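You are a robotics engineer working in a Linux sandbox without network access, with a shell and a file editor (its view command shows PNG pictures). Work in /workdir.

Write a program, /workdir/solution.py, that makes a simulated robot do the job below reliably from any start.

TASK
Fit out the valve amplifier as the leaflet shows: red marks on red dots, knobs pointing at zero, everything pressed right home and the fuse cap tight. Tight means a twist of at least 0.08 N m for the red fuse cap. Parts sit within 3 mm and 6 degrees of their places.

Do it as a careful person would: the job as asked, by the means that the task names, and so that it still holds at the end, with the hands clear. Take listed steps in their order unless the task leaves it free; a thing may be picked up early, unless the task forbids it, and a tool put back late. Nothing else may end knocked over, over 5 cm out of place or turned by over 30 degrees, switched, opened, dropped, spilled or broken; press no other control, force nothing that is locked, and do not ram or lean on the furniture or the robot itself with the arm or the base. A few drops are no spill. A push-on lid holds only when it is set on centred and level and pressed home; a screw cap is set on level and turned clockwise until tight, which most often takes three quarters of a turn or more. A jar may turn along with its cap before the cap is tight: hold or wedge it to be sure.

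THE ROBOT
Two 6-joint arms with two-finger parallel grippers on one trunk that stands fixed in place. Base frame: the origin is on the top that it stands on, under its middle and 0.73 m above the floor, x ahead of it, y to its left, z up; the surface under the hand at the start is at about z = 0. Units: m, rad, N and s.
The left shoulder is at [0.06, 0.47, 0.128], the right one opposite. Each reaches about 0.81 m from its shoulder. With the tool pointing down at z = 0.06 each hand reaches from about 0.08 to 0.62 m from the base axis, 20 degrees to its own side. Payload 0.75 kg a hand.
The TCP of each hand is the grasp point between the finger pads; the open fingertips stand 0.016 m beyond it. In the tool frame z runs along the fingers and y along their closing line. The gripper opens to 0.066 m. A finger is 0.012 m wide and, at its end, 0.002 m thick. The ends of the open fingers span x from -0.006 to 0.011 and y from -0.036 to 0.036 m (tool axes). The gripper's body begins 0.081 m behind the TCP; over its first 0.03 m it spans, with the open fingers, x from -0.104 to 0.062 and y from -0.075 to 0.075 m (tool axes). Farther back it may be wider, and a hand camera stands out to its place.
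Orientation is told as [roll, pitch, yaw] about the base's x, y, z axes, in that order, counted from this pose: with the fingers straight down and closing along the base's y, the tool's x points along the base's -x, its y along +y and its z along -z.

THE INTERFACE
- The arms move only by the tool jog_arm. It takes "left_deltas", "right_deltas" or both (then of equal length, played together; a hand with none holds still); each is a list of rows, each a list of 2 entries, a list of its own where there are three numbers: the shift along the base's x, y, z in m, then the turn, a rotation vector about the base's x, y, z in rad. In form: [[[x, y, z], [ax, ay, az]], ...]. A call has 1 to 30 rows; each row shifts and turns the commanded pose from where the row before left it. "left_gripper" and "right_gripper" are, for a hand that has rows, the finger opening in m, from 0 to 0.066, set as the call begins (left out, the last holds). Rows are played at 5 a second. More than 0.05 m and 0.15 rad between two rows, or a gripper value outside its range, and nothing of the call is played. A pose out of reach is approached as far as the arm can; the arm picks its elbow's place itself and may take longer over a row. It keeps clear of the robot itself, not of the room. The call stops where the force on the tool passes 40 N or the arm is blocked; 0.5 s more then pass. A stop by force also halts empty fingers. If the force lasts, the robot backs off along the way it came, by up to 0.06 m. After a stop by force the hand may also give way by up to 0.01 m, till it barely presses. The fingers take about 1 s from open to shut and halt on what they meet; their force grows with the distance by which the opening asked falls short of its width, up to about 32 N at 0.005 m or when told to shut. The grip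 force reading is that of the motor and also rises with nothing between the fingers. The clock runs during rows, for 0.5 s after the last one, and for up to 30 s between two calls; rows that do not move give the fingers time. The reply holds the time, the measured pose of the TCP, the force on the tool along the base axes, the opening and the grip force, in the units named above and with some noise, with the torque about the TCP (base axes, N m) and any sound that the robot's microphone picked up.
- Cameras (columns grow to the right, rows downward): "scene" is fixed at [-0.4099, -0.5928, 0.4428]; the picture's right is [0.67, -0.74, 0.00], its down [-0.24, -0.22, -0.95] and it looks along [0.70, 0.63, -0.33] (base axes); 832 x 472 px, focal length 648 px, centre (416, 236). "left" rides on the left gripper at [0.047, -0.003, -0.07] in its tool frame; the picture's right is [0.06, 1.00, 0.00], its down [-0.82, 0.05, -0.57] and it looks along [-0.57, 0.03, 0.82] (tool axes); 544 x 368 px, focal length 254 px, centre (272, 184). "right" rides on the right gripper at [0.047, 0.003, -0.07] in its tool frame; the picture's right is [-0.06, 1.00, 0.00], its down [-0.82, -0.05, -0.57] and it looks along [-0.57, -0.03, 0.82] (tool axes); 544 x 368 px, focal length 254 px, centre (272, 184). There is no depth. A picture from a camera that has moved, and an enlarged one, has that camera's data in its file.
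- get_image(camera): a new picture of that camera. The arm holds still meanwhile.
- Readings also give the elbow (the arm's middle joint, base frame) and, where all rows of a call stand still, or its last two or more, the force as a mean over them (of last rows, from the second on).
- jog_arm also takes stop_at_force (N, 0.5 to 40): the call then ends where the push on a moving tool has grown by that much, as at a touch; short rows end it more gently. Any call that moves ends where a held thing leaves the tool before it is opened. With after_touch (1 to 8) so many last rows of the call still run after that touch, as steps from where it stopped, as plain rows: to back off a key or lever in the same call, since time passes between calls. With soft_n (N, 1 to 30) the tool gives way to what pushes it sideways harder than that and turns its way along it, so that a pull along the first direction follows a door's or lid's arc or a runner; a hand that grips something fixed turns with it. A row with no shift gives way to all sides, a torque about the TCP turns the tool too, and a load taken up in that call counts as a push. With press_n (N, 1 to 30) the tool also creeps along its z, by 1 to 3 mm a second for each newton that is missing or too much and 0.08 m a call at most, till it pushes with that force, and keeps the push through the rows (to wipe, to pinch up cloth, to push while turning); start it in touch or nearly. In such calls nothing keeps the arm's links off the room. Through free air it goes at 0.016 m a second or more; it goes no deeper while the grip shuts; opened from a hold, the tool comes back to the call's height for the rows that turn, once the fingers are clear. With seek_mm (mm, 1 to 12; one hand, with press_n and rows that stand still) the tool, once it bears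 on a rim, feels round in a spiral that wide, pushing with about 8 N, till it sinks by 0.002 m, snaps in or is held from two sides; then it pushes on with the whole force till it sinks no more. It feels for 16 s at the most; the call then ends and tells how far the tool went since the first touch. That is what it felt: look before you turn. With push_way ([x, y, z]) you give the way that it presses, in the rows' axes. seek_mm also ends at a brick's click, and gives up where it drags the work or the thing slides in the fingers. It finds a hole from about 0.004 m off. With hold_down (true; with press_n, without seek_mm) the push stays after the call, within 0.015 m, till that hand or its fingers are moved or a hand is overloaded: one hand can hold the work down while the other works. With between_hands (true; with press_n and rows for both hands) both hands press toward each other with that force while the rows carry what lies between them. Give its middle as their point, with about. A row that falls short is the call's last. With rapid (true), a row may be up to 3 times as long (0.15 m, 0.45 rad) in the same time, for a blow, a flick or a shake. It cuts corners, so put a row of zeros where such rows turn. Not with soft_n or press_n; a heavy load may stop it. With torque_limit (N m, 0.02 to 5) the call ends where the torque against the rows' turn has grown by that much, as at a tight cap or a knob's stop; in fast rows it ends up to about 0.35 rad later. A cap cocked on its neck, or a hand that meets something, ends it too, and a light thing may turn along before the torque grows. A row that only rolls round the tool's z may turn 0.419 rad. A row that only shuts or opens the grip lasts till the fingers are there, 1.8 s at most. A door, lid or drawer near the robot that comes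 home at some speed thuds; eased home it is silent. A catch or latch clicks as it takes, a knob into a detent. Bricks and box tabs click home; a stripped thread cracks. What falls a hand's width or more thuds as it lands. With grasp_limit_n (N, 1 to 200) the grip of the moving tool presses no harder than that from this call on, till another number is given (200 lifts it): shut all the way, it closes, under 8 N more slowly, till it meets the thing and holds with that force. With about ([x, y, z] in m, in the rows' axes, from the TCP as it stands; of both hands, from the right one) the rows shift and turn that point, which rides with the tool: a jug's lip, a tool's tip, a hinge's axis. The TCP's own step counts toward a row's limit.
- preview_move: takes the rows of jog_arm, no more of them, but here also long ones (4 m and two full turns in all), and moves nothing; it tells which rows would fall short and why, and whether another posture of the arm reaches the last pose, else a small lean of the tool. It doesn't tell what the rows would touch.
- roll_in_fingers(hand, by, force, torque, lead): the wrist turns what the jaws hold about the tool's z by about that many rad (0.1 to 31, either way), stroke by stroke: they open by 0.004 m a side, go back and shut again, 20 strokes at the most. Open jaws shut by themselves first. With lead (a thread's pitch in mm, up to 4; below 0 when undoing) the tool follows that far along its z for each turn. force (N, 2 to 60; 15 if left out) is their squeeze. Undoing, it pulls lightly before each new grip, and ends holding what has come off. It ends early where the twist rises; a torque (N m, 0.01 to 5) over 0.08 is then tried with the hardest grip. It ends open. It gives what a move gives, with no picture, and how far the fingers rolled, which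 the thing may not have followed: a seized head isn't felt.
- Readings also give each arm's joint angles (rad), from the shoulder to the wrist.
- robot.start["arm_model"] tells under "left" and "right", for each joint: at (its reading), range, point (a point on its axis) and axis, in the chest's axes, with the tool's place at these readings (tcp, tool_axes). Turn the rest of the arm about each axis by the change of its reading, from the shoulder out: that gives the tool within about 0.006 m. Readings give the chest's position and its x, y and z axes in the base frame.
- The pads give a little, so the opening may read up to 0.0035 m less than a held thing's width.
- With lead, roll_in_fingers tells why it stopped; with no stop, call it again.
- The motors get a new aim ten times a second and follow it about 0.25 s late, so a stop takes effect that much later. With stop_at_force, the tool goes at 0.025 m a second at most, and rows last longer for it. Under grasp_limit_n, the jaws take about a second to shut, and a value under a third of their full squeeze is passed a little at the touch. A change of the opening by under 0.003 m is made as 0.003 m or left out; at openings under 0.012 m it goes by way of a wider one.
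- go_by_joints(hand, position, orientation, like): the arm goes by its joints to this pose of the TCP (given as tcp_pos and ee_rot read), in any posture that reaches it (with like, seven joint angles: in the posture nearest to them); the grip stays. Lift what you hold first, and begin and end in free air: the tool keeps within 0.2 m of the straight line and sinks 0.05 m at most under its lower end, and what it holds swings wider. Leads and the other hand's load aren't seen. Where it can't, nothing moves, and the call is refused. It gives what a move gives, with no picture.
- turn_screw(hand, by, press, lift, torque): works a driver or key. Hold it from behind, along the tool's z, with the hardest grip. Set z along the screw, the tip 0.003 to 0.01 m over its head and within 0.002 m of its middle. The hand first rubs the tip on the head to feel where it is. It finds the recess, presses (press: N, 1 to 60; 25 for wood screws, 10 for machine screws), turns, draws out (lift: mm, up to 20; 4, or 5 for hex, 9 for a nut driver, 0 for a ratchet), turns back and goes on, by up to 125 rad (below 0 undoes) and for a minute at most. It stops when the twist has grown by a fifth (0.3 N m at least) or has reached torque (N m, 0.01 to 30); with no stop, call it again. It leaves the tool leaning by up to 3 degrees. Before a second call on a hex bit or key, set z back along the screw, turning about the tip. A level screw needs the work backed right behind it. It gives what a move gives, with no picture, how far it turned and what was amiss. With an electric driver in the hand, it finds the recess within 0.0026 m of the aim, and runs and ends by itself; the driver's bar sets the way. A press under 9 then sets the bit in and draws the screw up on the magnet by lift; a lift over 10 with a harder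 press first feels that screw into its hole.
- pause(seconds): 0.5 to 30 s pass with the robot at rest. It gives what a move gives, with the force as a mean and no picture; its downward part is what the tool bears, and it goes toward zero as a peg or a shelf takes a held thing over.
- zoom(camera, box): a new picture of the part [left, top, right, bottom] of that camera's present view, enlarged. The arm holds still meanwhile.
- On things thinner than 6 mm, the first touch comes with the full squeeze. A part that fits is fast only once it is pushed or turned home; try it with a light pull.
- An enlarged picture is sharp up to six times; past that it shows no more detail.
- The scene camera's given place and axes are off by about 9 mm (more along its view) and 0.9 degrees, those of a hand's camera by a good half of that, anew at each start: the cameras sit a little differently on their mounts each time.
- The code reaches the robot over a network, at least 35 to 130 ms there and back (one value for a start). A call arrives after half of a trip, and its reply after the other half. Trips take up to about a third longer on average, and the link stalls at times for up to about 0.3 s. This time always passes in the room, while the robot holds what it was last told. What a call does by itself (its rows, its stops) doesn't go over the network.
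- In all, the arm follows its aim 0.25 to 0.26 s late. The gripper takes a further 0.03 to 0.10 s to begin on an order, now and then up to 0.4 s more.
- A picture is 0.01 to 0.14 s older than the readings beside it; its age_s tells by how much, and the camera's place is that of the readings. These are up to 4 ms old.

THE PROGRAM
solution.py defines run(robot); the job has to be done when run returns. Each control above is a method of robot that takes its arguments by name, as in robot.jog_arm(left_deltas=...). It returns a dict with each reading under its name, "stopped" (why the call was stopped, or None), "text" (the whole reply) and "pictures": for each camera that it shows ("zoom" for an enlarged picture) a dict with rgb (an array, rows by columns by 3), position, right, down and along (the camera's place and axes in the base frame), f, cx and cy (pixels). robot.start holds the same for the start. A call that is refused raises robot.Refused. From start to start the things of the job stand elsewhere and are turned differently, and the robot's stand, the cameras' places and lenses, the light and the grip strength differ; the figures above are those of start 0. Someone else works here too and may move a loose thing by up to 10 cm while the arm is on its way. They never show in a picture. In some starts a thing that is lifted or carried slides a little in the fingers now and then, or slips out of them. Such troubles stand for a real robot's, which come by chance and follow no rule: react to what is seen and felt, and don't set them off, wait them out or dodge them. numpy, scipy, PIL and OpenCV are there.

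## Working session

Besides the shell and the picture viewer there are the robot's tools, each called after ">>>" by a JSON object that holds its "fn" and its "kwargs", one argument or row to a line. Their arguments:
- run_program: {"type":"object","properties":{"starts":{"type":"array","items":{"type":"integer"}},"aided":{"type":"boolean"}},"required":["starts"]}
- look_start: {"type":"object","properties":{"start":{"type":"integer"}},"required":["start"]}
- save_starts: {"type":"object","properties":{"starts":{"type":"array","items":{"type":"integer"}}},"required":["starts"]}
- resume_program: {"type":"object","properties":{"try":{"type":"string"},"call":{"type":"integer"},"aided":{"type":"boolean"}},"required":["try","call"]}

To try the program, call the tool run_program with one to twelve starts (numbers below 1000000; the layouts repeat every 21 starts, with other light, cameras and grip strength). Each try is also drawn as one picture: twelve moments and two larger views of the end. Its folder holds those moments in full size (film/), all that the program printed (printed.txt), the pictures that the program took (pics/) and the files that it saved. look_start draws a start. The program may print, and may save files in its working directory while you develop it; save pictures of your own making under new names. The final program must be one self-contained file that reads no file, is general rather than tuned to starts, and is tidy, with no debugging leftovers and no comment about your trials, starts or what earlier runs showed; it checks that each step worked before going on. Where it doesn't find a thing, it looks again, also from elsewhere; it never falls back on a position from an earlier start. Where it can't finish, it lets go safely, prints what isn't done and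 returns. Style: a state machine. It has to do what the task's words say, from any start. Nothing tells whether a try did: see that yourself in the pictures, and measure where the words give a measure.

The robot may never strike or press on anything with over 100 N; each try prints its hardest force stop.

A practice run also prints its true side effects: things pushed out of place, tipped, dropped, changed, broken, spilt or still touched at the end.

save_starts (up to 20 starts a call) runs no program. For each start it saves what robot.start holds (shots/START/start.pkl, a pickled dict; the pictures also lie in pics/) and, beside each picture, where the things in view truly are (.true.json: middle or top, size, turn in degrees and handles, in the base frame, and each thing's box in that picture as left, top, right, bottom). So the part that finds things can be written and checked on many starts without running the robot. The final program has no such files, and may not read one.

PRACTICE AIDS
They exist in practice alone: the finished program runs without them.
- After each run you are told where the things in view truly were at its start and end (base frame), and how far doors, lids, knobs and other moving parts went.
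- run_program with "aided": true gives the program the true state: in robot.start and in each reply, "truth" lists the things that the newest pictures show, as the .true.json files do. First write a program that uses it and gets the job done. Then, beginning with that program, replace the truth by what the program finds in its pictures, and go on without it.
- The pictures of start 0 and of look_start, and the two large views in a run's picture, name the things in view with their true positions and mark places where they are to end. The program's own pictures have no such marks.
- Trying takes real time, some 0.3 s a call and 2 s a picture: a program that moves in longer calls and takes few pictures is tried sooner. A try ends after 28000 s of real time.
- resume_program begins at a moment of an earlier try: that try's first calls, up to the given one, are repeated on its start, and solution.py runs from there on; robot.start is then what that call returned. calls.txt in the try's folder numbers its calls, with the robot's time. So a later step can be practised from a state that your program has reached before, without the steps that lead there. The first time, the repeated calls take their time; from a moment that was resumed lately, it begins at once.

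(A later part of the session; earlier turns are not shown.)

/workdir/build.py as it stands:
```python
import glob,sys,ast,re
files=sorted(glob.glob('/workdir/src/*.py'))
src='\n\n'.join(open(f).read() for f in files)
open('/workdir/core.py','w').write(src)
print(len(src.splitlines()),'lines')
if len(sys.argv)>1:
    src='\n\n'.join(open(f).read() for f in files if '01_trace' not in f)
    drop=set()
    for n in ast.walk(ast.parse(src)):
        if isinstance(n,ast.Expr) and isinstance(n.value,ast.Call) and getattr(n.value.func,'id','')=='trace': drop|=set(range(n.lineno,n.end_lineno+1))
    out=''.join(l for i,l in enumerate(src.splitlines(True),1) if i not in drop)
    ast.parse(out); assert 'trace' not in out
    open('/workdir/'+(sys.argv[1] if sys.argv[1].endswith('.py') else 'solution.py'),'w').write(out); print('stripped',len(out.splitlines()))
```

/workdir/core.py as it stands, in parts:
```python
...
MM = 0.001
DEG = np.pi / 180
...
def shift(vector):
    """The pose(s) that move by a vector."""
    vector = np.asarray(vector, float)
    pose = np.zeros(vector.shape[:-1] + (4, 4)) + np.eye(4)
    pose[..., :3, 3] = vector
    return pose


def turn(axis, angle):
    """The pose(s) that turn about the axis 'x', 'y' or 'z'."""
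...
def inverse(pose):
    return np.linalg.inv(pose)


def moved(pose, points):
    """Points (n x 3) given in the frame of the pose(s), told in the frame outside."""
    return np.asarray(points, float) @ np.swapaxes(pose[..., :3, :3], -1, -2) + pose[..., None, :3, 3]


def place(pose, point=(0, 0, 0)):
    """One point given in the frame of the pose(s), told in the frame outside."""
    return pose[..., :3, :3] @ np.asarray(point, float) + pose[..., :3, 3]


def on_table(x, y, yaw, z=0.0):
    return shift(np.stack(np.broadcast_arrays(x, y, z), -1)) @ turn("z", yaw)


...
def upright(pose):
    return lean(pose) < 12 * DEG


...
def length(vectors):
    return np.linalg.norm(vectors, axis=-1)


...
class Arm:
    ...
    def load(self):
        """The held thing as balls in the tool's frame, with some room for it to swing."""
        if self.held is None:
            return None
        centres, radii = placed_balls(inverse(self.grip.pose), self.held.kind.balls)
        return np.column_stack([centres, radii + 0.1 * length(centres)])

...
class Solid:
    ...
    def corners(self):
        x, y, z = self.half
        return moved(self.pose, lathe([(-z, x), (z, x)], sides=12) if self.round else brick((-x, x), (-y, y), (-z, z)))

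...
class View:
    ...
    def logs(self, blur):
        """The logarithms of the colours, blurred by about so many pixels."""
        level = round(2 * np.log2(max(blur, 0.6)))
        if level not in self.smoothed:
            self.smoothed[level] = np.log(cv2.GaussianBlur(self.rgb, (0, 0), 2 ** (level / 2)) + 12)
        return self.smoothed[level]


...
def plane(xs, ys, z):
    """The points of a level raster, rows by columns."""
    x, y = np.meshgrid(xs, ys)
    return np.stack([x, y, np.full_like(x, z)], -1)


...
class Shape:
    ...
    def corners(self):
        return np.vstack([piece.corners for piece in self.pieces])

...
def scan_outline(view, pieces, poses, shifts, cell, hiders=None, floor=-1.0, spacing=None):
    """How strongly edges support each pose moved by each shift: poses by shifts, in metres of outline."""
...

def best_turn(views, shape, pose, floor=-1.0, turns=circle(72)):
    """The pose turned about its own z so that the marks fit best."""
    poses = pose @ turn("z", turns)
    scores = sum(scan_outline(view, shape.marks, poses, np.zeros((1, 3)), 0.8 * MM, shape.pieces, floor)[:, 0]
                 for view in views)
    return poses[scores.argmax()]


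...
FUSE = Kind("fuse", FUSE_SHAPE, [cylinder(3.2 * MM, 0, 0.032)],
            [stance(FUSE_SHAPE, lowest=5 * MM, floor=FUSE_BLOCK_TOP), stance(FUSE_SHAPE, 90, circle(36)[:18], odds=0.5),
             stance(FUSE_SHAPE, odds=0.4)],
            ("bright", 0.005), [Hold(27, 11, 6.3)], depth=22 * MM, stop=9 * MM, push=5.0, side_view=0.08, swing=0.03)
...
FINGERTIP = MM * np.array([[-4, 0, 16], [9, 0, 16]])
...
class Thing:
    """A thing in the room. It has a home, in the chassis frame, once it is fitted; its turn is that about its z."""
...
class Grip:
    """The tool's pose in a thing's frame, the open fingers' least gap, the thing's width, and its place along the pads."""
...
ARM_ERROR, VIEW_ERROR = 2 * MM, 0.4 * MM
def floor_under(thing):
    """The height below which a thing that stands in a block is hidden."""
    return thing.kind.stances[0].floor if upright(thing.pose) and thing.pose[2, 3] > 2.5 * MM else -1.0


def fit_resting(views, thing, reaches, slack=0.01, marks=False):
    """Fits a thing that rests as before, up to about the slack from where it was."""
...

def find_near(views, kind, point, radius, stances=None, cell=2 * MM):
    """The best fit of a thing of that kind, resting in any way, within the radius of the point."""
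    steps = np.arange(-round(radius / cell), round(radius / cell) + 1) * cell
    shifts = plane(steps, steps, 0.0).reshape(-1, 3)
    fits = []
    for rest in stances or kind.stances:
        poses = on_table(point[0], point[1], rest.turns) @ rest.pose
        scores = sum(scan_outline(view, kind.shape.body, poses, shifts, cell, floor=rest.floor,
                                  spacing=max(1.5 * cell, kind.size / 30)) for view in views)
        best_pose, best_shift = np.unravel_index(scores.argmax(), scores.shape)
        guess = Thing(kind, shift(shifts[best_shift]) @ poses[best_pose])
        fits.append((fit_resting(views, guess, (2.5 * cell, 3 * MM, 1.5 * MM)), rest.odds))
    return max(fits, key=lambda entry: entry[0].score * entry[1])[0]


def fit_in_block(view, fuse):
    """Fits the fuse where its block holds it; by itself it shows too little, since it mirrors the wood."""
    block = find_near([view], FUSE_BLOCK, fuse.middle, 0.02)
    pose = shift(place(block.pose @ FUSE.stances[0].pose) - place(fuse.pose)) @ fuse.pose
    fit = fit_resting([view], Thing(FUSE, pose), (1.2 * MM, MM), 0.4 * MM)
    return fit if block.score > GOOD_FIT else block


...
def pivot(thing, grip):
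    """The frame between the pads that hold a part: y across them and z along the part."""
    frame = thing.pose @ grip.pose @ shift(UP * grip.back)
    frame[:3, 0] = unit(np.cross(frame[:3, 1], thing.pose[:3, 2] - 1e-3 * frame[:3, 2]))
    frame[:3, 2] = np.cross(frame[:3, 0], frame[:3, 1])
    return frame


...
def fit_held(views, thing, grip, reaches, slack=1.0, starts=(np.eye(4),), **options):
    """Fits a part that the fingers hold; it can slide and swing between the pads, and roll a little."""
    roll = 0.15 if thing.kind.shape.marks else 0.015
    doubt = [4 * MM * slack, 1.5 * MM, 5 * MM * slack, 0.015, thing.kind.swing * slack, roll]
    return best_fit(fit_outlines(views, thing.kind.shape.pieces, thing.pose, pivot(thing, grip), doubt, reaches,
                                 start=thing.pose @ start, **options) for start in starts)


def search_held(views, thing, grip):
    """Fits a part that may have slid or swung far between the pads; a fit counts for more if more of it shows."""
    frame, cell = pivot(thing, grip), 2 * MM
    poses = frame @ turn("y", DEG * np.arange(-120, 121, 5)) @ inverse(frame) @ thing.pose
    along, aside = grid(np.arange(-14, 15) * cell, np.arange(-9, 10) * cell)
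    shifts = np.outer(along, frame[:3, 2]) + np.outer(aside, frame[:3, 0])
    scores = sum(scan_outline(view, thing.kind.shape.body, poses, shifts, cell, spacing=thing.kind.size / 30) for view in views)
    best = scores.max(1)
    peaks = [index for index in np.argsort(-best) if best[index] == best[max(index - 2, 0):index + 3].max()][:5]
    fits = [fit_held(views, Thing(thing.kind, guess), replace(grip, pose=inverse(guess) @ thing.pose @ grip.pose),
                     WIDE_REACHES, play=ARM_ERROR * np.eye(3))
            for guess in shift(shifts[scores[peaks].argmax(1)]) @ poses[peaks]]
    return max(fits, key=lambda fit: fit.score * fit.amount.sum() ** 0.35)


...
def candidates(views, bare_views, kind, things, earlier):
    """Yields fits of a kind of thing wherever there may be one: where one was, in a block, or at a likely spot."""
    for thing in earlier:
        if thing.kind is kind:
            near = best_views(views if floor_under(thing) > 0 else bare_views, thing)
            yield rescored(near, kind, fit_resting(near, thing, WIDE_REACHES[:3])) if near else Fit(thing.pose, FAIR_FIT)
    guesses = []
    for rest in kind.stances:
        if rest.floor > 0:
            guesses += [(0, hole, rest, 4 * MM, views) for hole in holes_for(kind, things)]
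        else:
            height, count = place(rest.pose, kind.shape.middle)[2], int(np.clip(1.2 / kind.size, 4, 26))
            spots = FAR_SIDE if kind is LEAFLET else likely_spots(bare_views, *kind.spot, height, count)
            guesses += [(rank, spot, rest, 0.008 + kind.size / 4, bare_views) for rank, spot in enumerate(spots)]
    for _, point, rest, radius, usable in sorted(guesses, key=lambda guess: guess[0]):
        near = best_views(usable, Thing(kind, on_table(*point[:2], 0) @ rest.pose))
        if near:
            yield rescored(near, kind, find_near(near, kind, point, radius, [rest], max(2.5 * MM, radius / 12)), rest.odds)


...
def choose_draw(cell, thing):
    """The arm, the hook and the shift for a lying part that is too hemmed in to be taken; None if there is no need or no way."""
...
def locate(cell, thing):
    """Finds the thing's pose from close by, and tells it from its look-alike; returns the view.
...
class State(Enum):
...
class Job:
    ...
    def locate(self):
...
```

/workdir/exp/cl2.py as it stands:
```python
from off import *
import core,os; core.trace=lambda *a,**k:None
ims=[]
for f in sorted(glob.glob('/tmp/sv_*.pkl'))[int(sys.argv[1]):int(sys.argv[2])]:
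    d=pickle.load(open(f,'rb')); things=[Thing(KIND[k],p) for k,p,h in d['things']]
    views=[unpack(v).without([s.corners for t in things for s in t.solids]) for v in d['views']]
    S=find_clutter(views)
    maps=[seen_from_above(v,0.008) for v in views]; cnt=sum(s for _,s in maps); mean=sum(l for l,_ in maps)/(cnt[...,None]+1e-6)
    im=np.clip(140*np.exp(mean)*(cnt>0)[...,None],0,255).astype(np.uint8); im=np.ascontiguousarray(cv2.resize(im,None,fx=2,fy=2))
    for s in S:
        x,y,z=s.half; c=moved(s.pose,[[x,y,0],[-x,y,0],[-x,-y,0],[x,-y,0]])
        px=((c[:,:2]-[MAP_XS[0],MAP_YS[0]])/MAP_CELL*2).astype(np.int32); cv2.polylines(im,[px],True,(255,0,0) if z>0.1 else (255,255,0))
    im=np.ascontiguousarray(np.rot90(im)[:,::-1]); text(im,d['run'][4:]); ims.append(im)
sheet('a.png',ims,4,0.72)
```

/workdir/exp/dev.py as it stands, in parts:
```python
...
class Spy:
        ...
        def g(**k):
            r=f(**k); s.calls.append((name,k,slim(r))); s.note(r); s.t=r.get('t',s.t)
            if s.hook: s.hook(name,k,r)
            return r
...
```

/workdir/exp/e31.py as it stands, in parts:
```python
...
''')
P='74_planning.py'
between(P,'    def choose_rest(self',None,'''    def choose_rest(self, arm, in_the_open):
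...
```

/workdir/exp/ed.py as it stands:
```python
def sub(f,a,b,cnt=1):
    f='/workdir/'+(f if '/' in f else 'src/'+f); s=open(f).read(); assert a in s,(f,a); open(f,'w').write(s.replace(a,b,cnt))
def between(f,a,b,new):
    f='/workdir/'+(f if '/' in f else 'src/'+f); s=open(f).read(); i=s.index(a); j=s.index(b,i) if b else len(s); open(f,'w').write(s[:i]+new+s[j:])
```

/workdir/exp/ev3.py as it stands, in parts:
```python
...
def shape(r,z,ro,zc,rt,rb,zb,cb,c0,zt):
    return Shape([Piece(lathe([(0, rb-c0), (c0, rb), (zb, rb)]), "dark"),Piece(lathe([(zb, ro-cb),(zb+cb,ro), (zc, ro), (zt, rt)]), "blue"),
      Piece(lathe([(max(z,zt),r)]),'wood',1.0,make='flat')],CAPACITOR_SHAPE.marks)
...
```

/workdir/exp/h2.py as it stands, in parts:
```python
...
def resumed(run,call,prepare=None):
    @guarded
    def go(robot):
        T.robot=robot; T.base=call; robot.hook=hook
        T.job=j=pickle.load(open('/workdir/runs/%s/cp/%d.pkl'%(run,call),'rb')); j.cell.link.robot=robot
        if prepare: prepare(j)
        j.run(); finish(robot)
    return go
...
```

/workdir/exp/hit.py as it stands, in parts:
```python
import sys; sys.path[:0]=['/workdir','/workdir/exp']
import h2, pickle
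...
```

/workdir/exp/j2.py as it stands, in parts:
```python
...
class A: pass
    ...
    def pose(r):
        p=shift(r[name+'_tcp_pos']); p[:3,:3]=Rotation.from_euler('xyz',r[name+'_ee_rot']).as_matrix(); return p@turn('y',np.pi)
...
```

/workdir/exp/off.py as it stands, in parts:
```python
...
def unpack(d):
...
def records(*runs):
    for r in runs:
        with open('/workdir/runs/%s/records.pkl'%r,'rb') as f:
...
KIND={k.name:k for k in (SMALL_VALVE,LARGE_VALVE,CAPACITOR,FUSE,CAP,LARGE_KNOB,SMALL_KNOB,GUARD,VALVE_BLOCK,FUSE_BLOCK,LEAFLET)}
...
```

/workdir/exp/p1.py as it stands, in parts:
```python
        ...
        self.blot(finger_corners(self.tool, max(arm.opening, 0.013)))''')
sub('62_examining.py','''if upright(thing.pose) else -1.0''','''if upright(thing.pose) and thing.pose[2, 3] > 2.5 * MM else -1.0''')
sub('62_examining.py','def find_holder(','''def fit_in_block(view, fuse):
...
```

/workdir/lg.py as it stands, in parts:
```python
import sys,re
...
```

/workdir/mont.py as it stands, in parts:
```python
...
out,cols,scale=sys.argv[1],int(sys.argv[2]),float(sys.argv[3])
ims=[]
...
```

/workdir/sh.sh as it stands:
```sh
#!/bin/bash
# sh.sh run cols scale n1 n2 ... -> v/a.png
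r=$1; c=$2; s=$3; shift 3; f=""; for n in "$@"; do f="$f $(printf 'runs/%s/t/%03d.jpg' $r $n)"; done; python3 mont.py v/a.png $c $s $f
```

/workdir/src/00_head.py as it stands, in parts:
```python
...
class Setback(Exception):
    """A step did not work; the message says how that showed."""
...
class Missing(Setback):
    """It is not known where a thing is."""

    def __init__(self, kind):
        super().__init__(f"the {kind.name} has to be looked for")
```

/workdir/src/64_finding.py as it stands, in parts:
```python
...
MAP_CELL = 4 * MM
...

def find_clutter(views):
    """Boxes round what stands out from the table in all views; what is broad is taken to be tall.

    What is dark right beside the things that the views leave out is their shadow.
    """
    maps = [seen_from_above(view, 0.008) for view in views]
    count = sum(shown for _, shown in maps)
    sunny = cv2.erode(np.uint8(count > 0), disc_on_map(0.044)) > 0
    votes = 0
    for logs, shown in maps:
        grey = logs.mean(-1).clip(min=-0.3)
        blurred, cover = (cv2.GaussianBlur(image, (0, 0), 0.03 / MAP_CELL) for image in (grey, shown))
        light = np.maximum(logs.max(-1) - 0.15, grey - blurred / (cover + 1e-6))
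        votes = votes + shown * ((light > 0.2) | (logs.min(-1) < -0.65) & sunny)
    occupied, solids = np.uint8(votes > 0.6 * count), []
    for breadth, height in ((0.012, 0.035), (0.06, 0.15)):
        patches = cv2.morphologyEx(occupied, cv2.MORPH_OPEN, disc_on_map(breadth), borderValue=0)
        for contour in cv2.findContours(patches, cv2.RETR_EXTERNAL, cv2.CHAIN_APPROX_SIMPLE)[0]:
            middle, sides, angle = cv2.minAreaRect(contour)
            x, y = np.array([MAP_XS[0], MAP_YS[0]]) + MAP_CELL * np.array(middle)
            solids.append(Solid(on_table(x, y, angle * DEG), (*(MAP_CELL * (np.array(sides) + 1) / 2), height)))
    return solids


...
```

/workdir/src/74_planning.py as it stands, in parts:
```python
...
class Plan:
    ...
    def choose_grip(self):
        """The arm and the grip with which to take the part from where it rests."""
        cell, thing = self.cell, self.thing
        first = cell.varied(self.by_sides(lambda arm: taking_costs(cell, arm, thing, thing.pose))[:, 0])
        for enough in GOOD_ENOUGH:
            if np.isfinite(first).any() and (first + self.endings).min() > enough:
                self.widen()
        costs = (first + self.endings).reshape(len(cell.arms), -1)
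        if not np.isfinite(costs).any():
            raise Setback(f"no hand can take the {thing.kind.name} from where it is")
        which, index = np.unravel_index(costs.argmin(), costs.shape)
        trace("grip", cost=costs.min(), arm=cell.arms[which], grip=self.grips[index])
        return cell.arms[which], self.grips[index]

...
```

View /workdir/v/a.png

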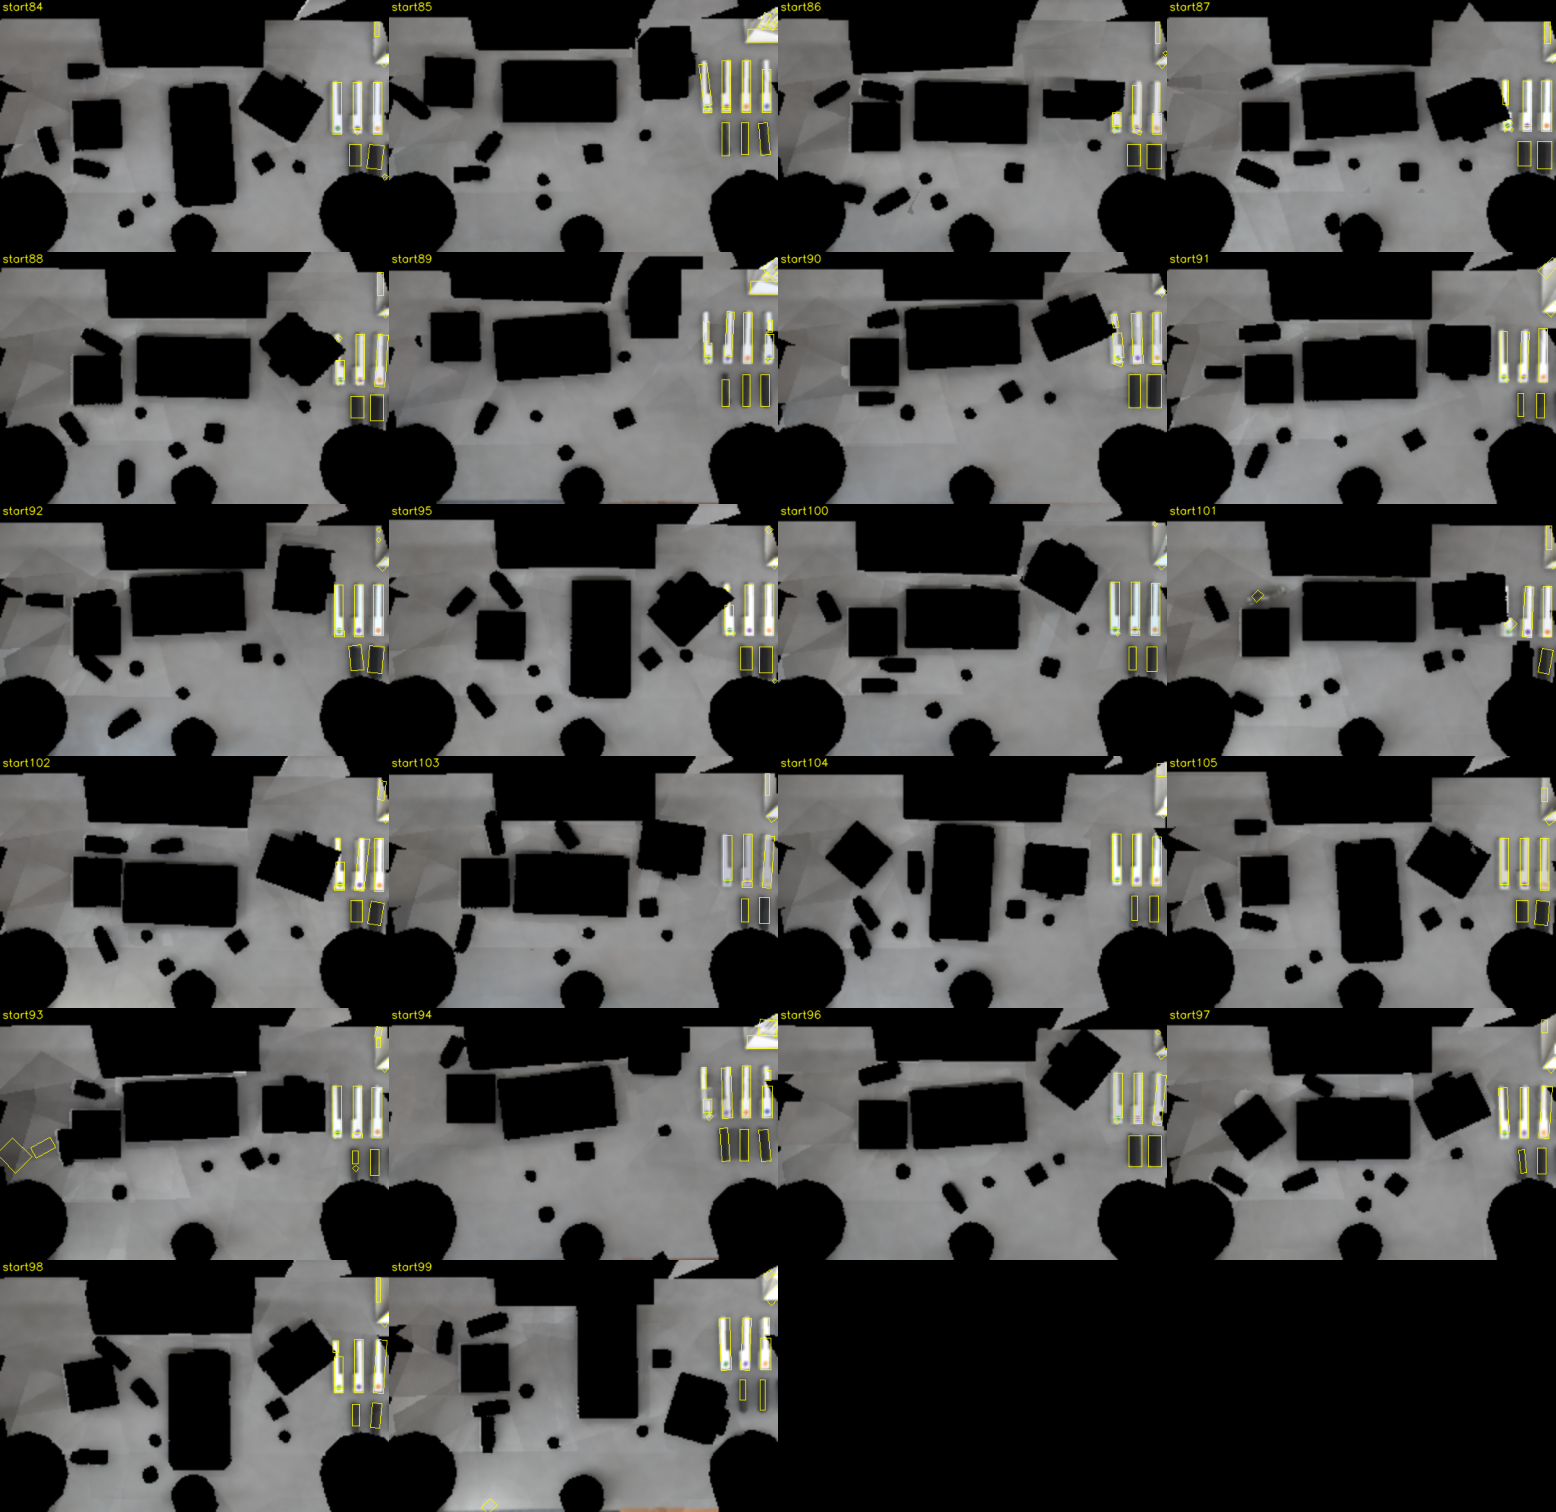

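```bash
cd /workdir && python3 - <<'E'
import sys; sys.path.insert(0,'/workdir/exp')
from ed import *
between('64_finding.py','        grey = logs.mean(-1).clip','    occupied, solids','''        light = np.maximum(logs.max(-1) - 0.15, relief(logs.mean(-1).clip(min=-0.3), shown)) > 0.2
        dark = (logs.min(-1) < -0.65) & (relief(logs.mean(-1), shown) < -0.18) & sunny
        votes = votes + shown * (light | dark)
''')
sub('64_finding.py','def find_clutter','''def relief(image, shown):
    """By how much a map is brighter than its surroundings."""
    blurred, cover = (cv2.GaussianBlur(layer, (0, 0), 0.03 / MAP_CELL) for layer in (image, shown))
    return image - blurred / (cover + 1e-6)


def find_clutter''')
sub('00_head.py','''    """It is not known where a thing is."""

    def __init__(self, kind):
        super().__init__(f"the {kind.name} has to be looked for")''','''    """It is not known where a thing is, or what is round it."""

    def __init__(self, kind, how="has to be looked for"):
        super().__init__(f"the {kind.name} {how}")''')
sub('74_planning.py','raise Setback(f"no hand can take the {thing.kind.name} from where it is")','raise Missing(thing.kind, "cannot be taken from where it seems to be")')
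E
python3 build.py && cd exp && sed -i 's/ims,4,0.72/ims,4,0.6/' cl2.py && python3 cl2.py 12 20
```

```text
3202 lines
```

View /workdir/v/a.png

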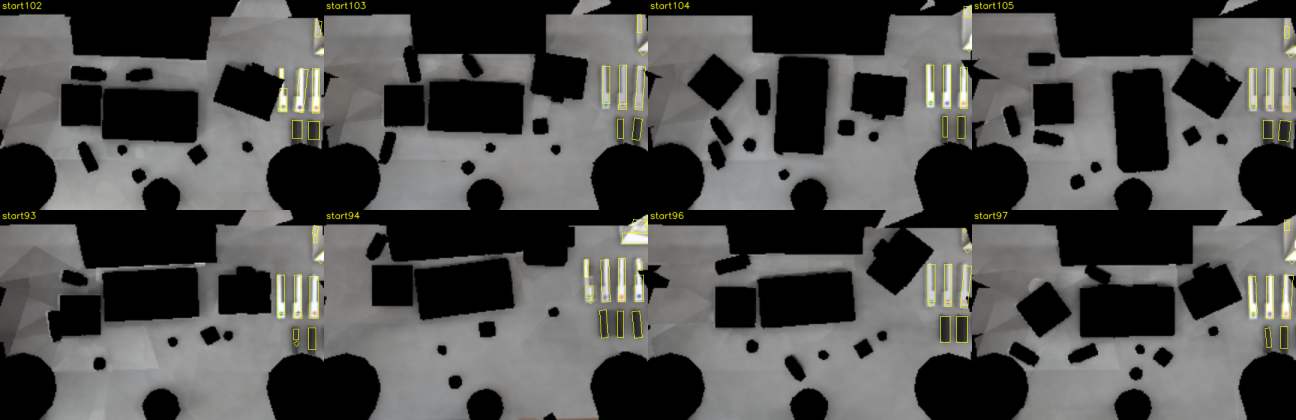

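```bash
cd /workdir && cat > solution.py <<'E'
import sys; sys.path[:0]=['/workdir','/workdir/exp']
import h2
def prep(j):
    j.draws=0; j.state=h2.State.CHOOSE; j.steps=j.steps[:1]
    j.cell.clutter=[s for s in j.cell.clutter if s.pose[1,3]<0]
def run(robot): h2.resumed('037_start93',165,prep)(robot)
E
python3 - <<'E'
import sys; sys.path[:0]=['/workdir','/workdir/exp']
from h2 import *
import core
core.trace=lambda t,**k: print(t,{a:b for a,b in k.items() if a in('cost','options')})
for c in (173,195):
    j=pickle.load(open('/workdir/runs/037_start93/cp/%d.pkl'%c,'rb')); t=time.time();j.cell.clutter=[s for s in j.cell.clutter if s.pose[1,3]<0]
    r=choose_draw(j.cell,j.thing); print(j.state, r and (r[0].name,r[1].cost,r[2],place(j.thing.pose@r[1].pose,FINGERTIP.mean(0))),time.time()-t)
E
```

```text
draw {'cost': np.float64(3.9408019283257403), 'options': [3.9, inf]}
State.DRAW_CLEAR ('left', np.float64(1.4660765716752369), array([-0.  ,  0.03,  0.  ]), array([0.27, 0.36, 0.03])) 0.5279567241668701
draw {'cost': np.float64(4.3656862005626325), 'options': [4.4, inf]}
State.FIND_CHASSIS ('left', np.float64(1.4660765716752369), array([ 0.  ,  0.03, -0.  ]), array([0.27, 0.36, 0.03])) 0.3413069248199463
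```

>>> {"fn": "resume_program", "kwargs": {
  "try": "037_start93",
  "call": 165,
  "aided": true
}}

```text
start 93: the program ran to its end; ended at 651 s after 234 calls; force stops 0; side effects: none; picture: runs/038_start93/film.png
truly, at the start (base frame, m): amplifier chassis middle [0.37, 0.034, 0.048], turned -87.0 degrees; ceramic fuse middle [0.236, -0.165, 0.021], turned -62.0 degrees; small valve middle [0.269, 0.352, 0.015], turned -79.0 degrees; small valve middle [0.272, 0.237, 0.05], turned -120.0 degrees; large valve middle [0.338, 0.237, 0.059], turned -105.0 degrees; blue can capacitor middle [0.426, 0.285, 0.017], turned 170.0 degrees; red fuse cap middle [0.237, -0.225, 0.011], turned 70.0 degrees; large cream knob middle [0.142, 0.205, 0.01], turned -71.0 degrees; small cream knob middle [0.215, -0.041, 0.01], turned 37.0 degrees; valve guard middle [0.386, -0.279, 0.032], turned 91.0 degrees; beech valve block middle [0.305, 0.27, 0.011], turned -90.0 degrees; beech fuse block middle [0.236, -0.165, 0.008], turned -62.0 degrees; leaflet middle [0.578, 0.041, 0.133], turned -87.0 degrees; green dotted key middle [0.365, -0.398, 0.009], turned -89.0 degrees
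truly, at the end (base frame, m): amplifier chassis middle [0.37, 0.034, 0.048], turned -87.0 degrees; ceramic fuse middle [0.236, -0.165, 0.021], turned -62.0 degrees; small valve middle [0.393, 0.091, 0.08], turned -86.0 degrees; small valve middle [0.39, 0.139, 0.08], turned -88.0 degrees; large valve middle [0.338, 0.237, 0.059], turned -105.0 degrees; blue can capacitor middle [0.426, 0.285, 0.017], turned 170.0 degrees; red fuse cap middle [0.237, -0.225, 0.011], turned 70.0 degrees; large cream knob middle [0.142, 0.205, 0.01], turned -71.0 degrees; small cream knob middle [0.215, -0.041, 0.01], turned 37.0 degrees; valve guard middle [0.386, -0.279, 0.032], turned 91.0 degrees; black key middle [0.22, -0.445, 0.015], turned -89.0 degrees; black key middle [0.22, -0.5, 0.015], turned -92.0 degrees; purple dotted key middle [0.365, -0.452, 0.009], turned -90.0 degrees; green dotted key middle [0.365, -0.398, 0.009], turned -89.0 degrees; black key middle [0.22, -0.555, 0.015], turned -86.0 degrees; orange dotted key middle [0.365, -0.506, 0.009], turned -91.0 degrees
```

```bash
cd /workdir && python3 lg.py 038_start93 165 500 | grep -v "==" | cut -c1-170 | head -60
```

```text
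[170|311] locate [1] valve block 0.66 d [0.7 1.6 -2.4 1.2 0.6 0.2] 
[173|314] rival score=0.252
[173|314] locate [2] small valve 0.28 d [-0.5 -0.5 -0.8 -0.7 -6.6 0.1] 
[173|314] SETBACK LOCATE Missing the small valve has to be looked for | locate:3047 locate:2321
[177|320] chassis left 37 [373.1 35.6 -0.5 0.1 0.1 -86.9] ([0.37, 0.034, 0.048], -87.0)
[212|360] survey 3 13 leaflet 5; guard 3; valve block 2; fuse block 3; capacitor 3; fuse cap 2; large knob 3; small knob 3; small valve 650; large valve 3; fuse 3 clutter
[217|377] locate [14] valve block 0.65 d [2 -0.1 2.5 -0.5 -0.1 0.2] 
[224|382] rival score=0.297
[224|382] locate [15] small valve 0.26 d [24 2.1 54.4 -1.1 2.9 -0.1] 
[224|382] SETBACK LOCATE Missing the small valve has to be looked for | locate:3047 locate:2321
[230|394] chassis left 38 [373.1 35.8 -0.7 0.1 0.1 -86.9] ([0.37, 0.034, 0.048], -87.0)
[269|445] survey 16 27 leaflet 6; guard 3; valve block 6; fuse block 4; capacitor 2; fuse cap 3; large knob 4; small knob 4; small valve 113; large valve 134; fuse 4 clut
[274|466] rival score=0.605
[274|466] locate [28] large valve 0.60 d [-1.3 0.4 -0.3 -0.1 0.5 -0] 
[277|470] locate [29] valve block 0.66 d [0.1 -1.1 -2.1 -0.2 -0.4 0.2] 
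[280|472] rival score=0.269
[280|472] locate [30] small valve 0.63 d [-1.8 0.5 -1.4 4.3 5.6 0.1] 
[280|472] mark [31] small valve 0.62 d [-0.2 0.3 0 0.3 0.2 123.5] mark 0.55 26
[280|472] draw cost=4.042 options=[4.0, inf]
[283|477] last look [32] small valve 0.53 d [-1.2 -0.6 0.1 -0.1 -0.1 -0] 
[287|485] drawn force=[3.7 -2.9 0.2] miss=[-0 0 0]
[291|490] MOVED small valve [0.269, 0.352, 0.015] -79.0 91 -> [0.266, 0.366, 0.015] 91.0 93
[291|490] locate [33] valve block 0.66 d [0.4 0.6 0.2 0 -0.7 0.3] 
[295|495] rival score=0.317
[295|495] locate [34] small valve 0.64 d [7.5 10.9 -1.6 -1.1 -1.2 -123.4] 
[295|495] mark [35] small valve 0.62 d [0.1 0.4 -0.1 0.2 -0.3 68.1] mark 0.00 12
[298|499] mark [36] small valve 0.66 d [2.1 -0.5 1.4 -0.7 -1.5 67.8] mark 0.00 0
[301|504] mark [37] small valve 0.62 d [0.2 2.2 1.3 1.1 -0.1 64.7] mark 0.62 25
[301|504] grip left cost 4.94 h40 w28 tilt 45 eye [84 29 59]
[304|516] last look [38] small valve 0.62 d [-1.4 -0.2 0.1 -0.4 -0.4 0] 
[308|524] closed 27.2 gap 38 F 32.9 miss [0.2 -0 0.3 -0 -0 0.2]
[311|526] swung [39] small valve 0.56 d [-2.2 -0 -0.5 0.6 -1.5 5.1] (stayed 0.52)
[311|526] held [40] small valve 0.48 d [-1.7 0.1 0.3 0.2 0.5 0.7] (slid 0.55 kept 0.48)
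[311|526] place costs=[2.7 inf inf]
[314|532] held [41] small valve 0.51 d [-0.1 -0.1 -0.1 -0.5 -0.7 3.6] (slid 0.52 kept 0.51)
[315|532] block [42] valve block 0.58 d [-0.9 -1.3 -1.9 0.1 -0 -0.3] 
[316|535] above rest [-0.2 0.1 19.9 0.4 0.2 0.1]
   push 22.9:3 20.7:2 18.5:2 15.8:3 12.9:4 11.1:3 9.3:2 6.8:3 6.7:8
[331|551] rival score=0.342
[331|551] locate [43] small valve 0.61 d [-1.4 -0.6 0.9 0.1 -0.3 -74.7] 
[331|551] mark [44] small valve 0.56 d [0.3 0 0.4 -0 -0.1 -141.6] mark 0.02 8
[334|558] mark [45] small valve 0.57 d [1.6 0.1 -0.8 0.3 -0 8.9] mark 0.00 10
[337|562] mark [46] small valve 0.57 d [2 -0.3 -0.6 -0.2 0.4 -1.7] mark 0.33 26
[337|562] grip left cost 0.76 h40 w28 tilt 15 eye [60 -27 94]
[341|572] last look [47] small valve 0.57 d [-0.3 0.7 0.8 -0.2 -0.4 -0] 
[345|579] closed 26.9 gap 52 F 32.7 miss [0.1 -0.1 0.9 -0 0.2 0.2]
[347|582] held [48] small valve 0.51 d [0 0.8 -0.2 0.4 0.1 -5.5] (slid 0.51 kept 0.51)
[347|582] place costs=[inf -0.5 inf]
[352|592] swung [49] small valve 0.31 d [-15.8 2.4 -24.1 -0.9 -1.4 12.5] (stayed 0.45)
[352|592] held [50] small valve 0.44 d [-0.8 0.7 0.6 0.3 0.2 9.5] (slid 0.43 kept 0.44)
[359|601] measure [51, 52] small valve 0.48 d [-0.9 -0.3 -0.6 -0.4 0.3 5.5] marks [15, 32] ERR [-1 -0.1 28.5 -0.4 0.5 5.6] TRUE [-1 0 44] yaw 4 tilt 0
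[365|610] measure [53, 54] small valve 0.58 d [0.2 0.3 -0.1 0.1 -0.2 -2] marks [12, 30] ERR [0.4 -0.5 4.3 0.1 -0.2 -2.4] TRUE [0 -1 21] yaw -2 tilt 1
[370|616] measure [55, 56] small valve 0.54 d [-0.1 0.1 -0.1 -0 0.1 -1] marks [11, 30] ERR [0.6 0.5 4.8 0.1 -0.2 -1.2] TRUE [0 0 21] yaw 1 tilt 1
   push 22.4:1 21.0:2 19.4:2 17.8:2 16.8:4 15.7:2 14.9:3 13.1:7 12.5:8 9.4:8 8.5:13 7.8:17 7.6:18 7.0:19
[385|632] !! snap
   push 2.7:21!snap 2.7:21
[391|639] inspect [57, 58] small valve 0.60 d [0.3 0.1 0.1 0.2 0.2 -1] marks [13, 27] ERR [0.1 0.1 0.1 0.2 -0 -1] TRUE [0 0 1] yaw 1 tilt 0
[391|639] DONE small valve legs 2 snapped True presses 0 tries 0 TRUE [0 0 1] yaw 1 tilt 0
[396|651] PRINT All parts are fitted.
[399|651] END cpu 52 rss 437
```

```bash
cd /workdir && ./sh.sh 038_start93 3 0.9 2 15 30 32 34 49
```

```text
(no output)
```

View /workdir/v/a.png

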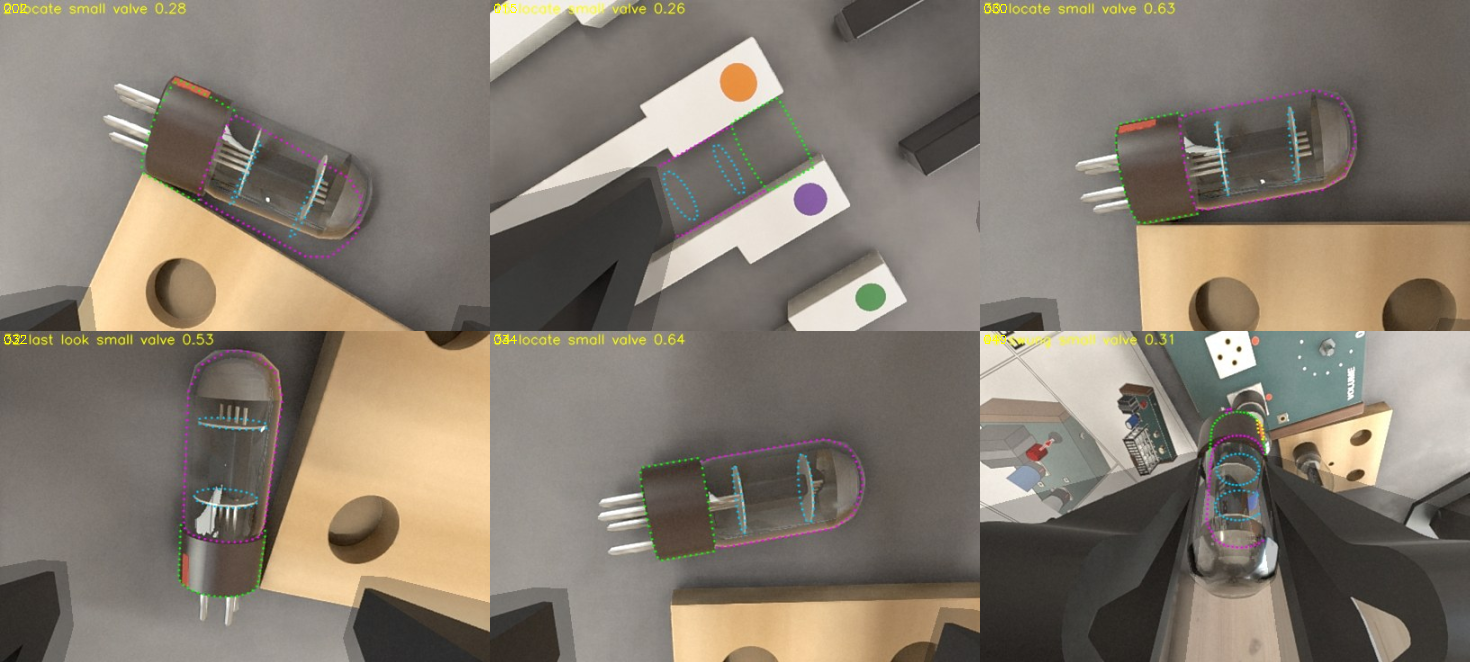

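```bash
cd /workdir && python3 - <<'E'
import sys; sys.path.insert(0,'/workdir/exp')
from ed import *
sub('56_fitting.py','def best_turn(','''def likeliest(shape, poses, shifts, scores, count):
    """The shifted poses that scored best in a scan, each some way from those that did better."""
    rows, columns = np.unravel_index(np.argsort(-scores, axis=None)[:1500], scores.shape)
    guesses, chosen = shift(shifts[columns]) @ poses[rows], []
    while len(guesses) and len(chosen) < count:
        chosen.append(guesses[0])
        ends = moved(guesses, [shape.corners.min(0), shape.corners.max(0)])
        guesses = guesses[length(ends - ends[0]).max(1) > 7 * MM]
    return chosen


def best_turn(''')
between('62_examining.py','def find_near','def fit_in_block','''def find_near(views, kind, point, radius, stances=None, cell=2 * MM, tries=4):
    """The best fit of a thing of that kind, resting in any way, within the radius of the point."""
    steps = np.arange(-round(radius / cell), round(radius / cell) + 1) * cell
    shifts = plane(steps, steps, 0.0).reshape(-1, 3)
    fits = []
    for rest in stances or kind.stances:
        poses = on_table(point[0], point[1], rest.turns) @ rest.pose
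        scores = sum(scan_outline(view, kind.shape.body, poses, shifts, cell, floor=rest.floor,
                                  spacing=max(1.5 * cell, kind.size / 30)) for view in views)
        fits += [(fit_resting(views, Thing(kind, guess), (2.5 * cell, 3 * MM, 1.5 * MM)), rest.odds)
                 for guess in likeliest(kind.shape, poses, shifts, scores, tries)]
    return max(fits, key=lambda entry: entry[0].score * entry[1])[0]


''')
between('62_examining.py','    best = scores.max(1)','    return max(fits, key=lambda fit: fit.score * fit.amount','''    fits = [fit_held(views, Thing(thing.kind, guess), replace(grip, pose=inverse(guess) @ thing.pose @ grip.pose),
                     WIDE_REACHES, play=ARM_ERROR * np.eye(3))
            for guess in likeliest(thing.kind.shape, poses, shifts, scores, 8)]
''')
sub('64_finding.py','[rest], max(2.5 * MM, radius / 12))','[rest], max(2.5 * MM, radius / 12), 1)')
E
python3 build.py; cd exp; cat > fn1.py <<'E'
from off import *
import core,os; core.trace=lambda *a,**k:None
def recs(f):
    with open(f,'rb') as h:
        while True:
            try: yield pickle.load(h)
            except EOFError: return
rng=np.random.default_rng(0); R={}
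for f in sorted(glob.glob('/workdir/runs/03[378]_start*/records.pkl'))[int(sys.argv[1])::2]:
    for d in recs(f):
        if d['tag']!='locate' or d['score']<0.42 or d['kind']=='fuse': continue
        k=KIND[d['kind']]; th=Thing(k,d['pose'])
        if th.perched or (upright(th.pose) and rng.random()<0.6): continue
        v=unpack(d['views'][0]); radius=min(0.012+k.size/6,0.028)
        S=[replace(s,turns=s.turns+rng.uniform(0,0.17)*(len(s.turns)>1)) for s in k.stances]; p=th.middle+rng.uniform(-4,4,3)*MM
        for tries in (1,4):
            t=time.time(); fit=find_near([v],k,p,radius,S,tries=tries); e=length(Thing(k,fit.pose).middle-th.middle)*1000; a=np.degrees(np.arccos(np.clip(fit.pose[:3,2]@th.pose[:3,2],-1,1)))
            bad=e>3 or a>3; R.setdefault(tries,[]).append((bad,time.time()-t))
            if bad: print(f.split('/')[3],d['n'],k.name,tries,'%.1f mm %.0f deg %.2f vs %.2f'%(e,a,fit.score,d['score']))
for t,L in R.items(): print(t,len(L),np.mean(L,0))
E
(OMP_NUM_THREADS=1 python3 fn1.py 0 > /tmp/a0 &  OMP_NUM_THREADS=1 python3 fn1.py 1 > /tmp/a1; wait); cat /tmp/a0 /tmp/a1 | head -50
```

```text
3210 lines
033_start92 [67] large valve 1 4.8 mm 5 deg 0.29 vs 0.48
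033_start92 [144] large valve 1 4.8 mm 6 deg 0.30 vs 0.50
033_start92 [144] large valve 4 4.8 mm 6 deg 0.30 vs 0.50
1 119 [0.02 1.03]
4 119 [0.01 1.12]
1 115 [0.   1.31]
4 115 [0.   1.43]
```

```bash
cd /workdir && python3 - <<'E'
import sys; sys.path.insert(0,'/workdir/exp')
from ed import *
between('80_handling.py','    if thing.perched:\n        return best_fit','def locate(','''    if kind is FUSE:
        return fit_in_block(view, thing) if floor_under(thing) > 0 else find_near([view], FUSE, thing.middle, radius, FUSE.stances[1:])
    kept = fit_resting([view], Thing(kind, thing.pose), (8 * MM, *WIDE_REACHES[:3]))
    found = find_near([view], kind, thing.middle, radius, kind.stances + kind.perches * thing.perched)
    return kept if kept.score > found.score + 0.06 * (not thing.perched) else found


''')
E
python3 build.py; cd exp; cat > sw3.py <<'E'
from off import *
import core,os; core.trace=lambda *a,**k:None
recs=pickle.load(open('sw.pkl','rb'))
rng=np.random.default_rng(0); out=[]
for d in recs:
    k=KIND[d['kind']]; v=unpack(d['views'][0]); g=Grip(**d['grip'])
    if d['fscore']<0.4 or rng.random()<0.3: continue
    true=Thing(k,d['final']); g.pose=inverse(true.pose)@v.tool; fr=pivot(true,g)
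    P=fr@shift([rng.uniform(-4,4)*MM,0,rng.uniform(-10,10)*MM])@turn('y',rng.uniform(-60,60)*DEG)@inverse(fr)@true.pose
    th=Thing(k,P); g=replace(g,pose=inverse(P)@v.tool)
    err=lambda f: length(moved(f.pose,[[0,0,0],[0,0,.06]])-moved(true.pose,[[0,0,0],[0,0,.06]])).max()*1000
    t=time.time(); f=search_held([v],th,g); out.append((err(f),f.score,time.time()-t))
o=np.array(out); print(len(o),(o[:,0]<9).mean(),o[:,2].mean(),o[o[:,0]>=9,:2].round(2).tolist())
E
OMP_NUM_THREADS=1 python3 sw3.py; cd ..; cat > solution.py <<'E'
import sys; sys.path[:0]=['/workdir','/workdir/exp']
import h2
def prep(j):
    j.draws=0; j.state=h2.State.TAKE; j.steps=j.steps[:1]
def run(robot): h2.resumed('037_start99',416,prep)(robot)
E
./sh.sh 033_start92 2 0.8 67 144
```

```text
3209 lines
93 0.9247311827956989 0.5424184260829803 [[41.26, 0.3], [57.25, 0.25], [30.88, 0.28], [12.81, 0.36], [41.0, 0.28], [30.17, 0.36], [75.17, 0.36]]
```

>>> {"fn": "resume_program", "kwargs": {
  "try": "037_start99",
  "call": 416,
  "aided": true
}}

```text
start 99: the program ran to its end; ended at 945 s after 172 calls; force stops 0; side effects: none; picture: runs/039_start99/film.png
truly, at the start (base frame, m): amplifier chassis middle [0.368, -0.073, 0.048], turned 0.0 degrees; ceramic fuse middle [0.375, -0.223, 0.021], turned -92.0 degrees; small valve middle [0.171, 0.263, 0.015], turned -83.0 degrees; small valve middle [0.244, 0.254, 0.015], turned -166.0 degrees; large valve middle [0.474, 0.257, 0.018], turned -3.0 degrees; blue can capacitor middle [0.439, 0.378, 0.017], turned -91.0 degrees; red fuse cap middle [0.174, -0.169, 0.011], turned 66.0 degrees; large cream knob middle [0.29, 0.155, 0.01], turned -84.0 degrees; small cream knob middle [0.143, 0.081, 0.01], turned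 147.0 degrees; valve guard middle [0.232, -0.325, 0.032], turned -18.0 degrees; beech valve block middle [0.355, 0.27, 0.011], turned -90.0 degrees; beech fuse block middle [0.375, -0.223, 0.008], turned -92.0 degrees; leaflet middle [0.634, 0.02, 0.133], turned -90.0 degrees; green dotted key middle [0.415, -0.398, 0.009], turned -89.0 degrees
truly, at the end (base frame, m): amplifier chassis middle [0.368, -0.073, 0.048], turned 0.0 degrees; ceramic fuse middle [0.375, -0.223, 0.021], turned -92.0 degrees; small valve middle [0.312, -0.047, 0.08], turned 0.0 degrees; small valve middle [0.264, -0.048, 0.08], turned 0.0 degrees; large valve middle [0.364, -0.047, 0.089], turned 0.0 degrees; blue can capacitor middle [0.424, -0.035, 0.074], turned 0.0 degrees; red fuse cap middle [0.174, -0.169, 0.011], turned 66.0 degrees; large cream knob middle [0.29, 0.155, 0.01], turned -84.0 degrees; valve guard middle [0.232, -0.325, 0.032], turned -18.0 degrees; black key middle [0.27, -0.445, 0.015], turned -89.0 degrees; black key middle [0.27, -0.5, 0.015], turned -92.0 degrees; black key middle [0.27, -0.555, 0.015], turned -86.0 degrees; purple dotted key middle [0.415, -0.452, 0.009], turned -90.0 degrees; green dotted key middle [0.415, -0.398, 0.009], turned -89.0 degrees; orange dotted key middle [0.415, -0.506, 0.009], turned -91.0 degrees; blue dotted key middle [0.415, -0.56, 0.009], turned -89.0 degrees
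```

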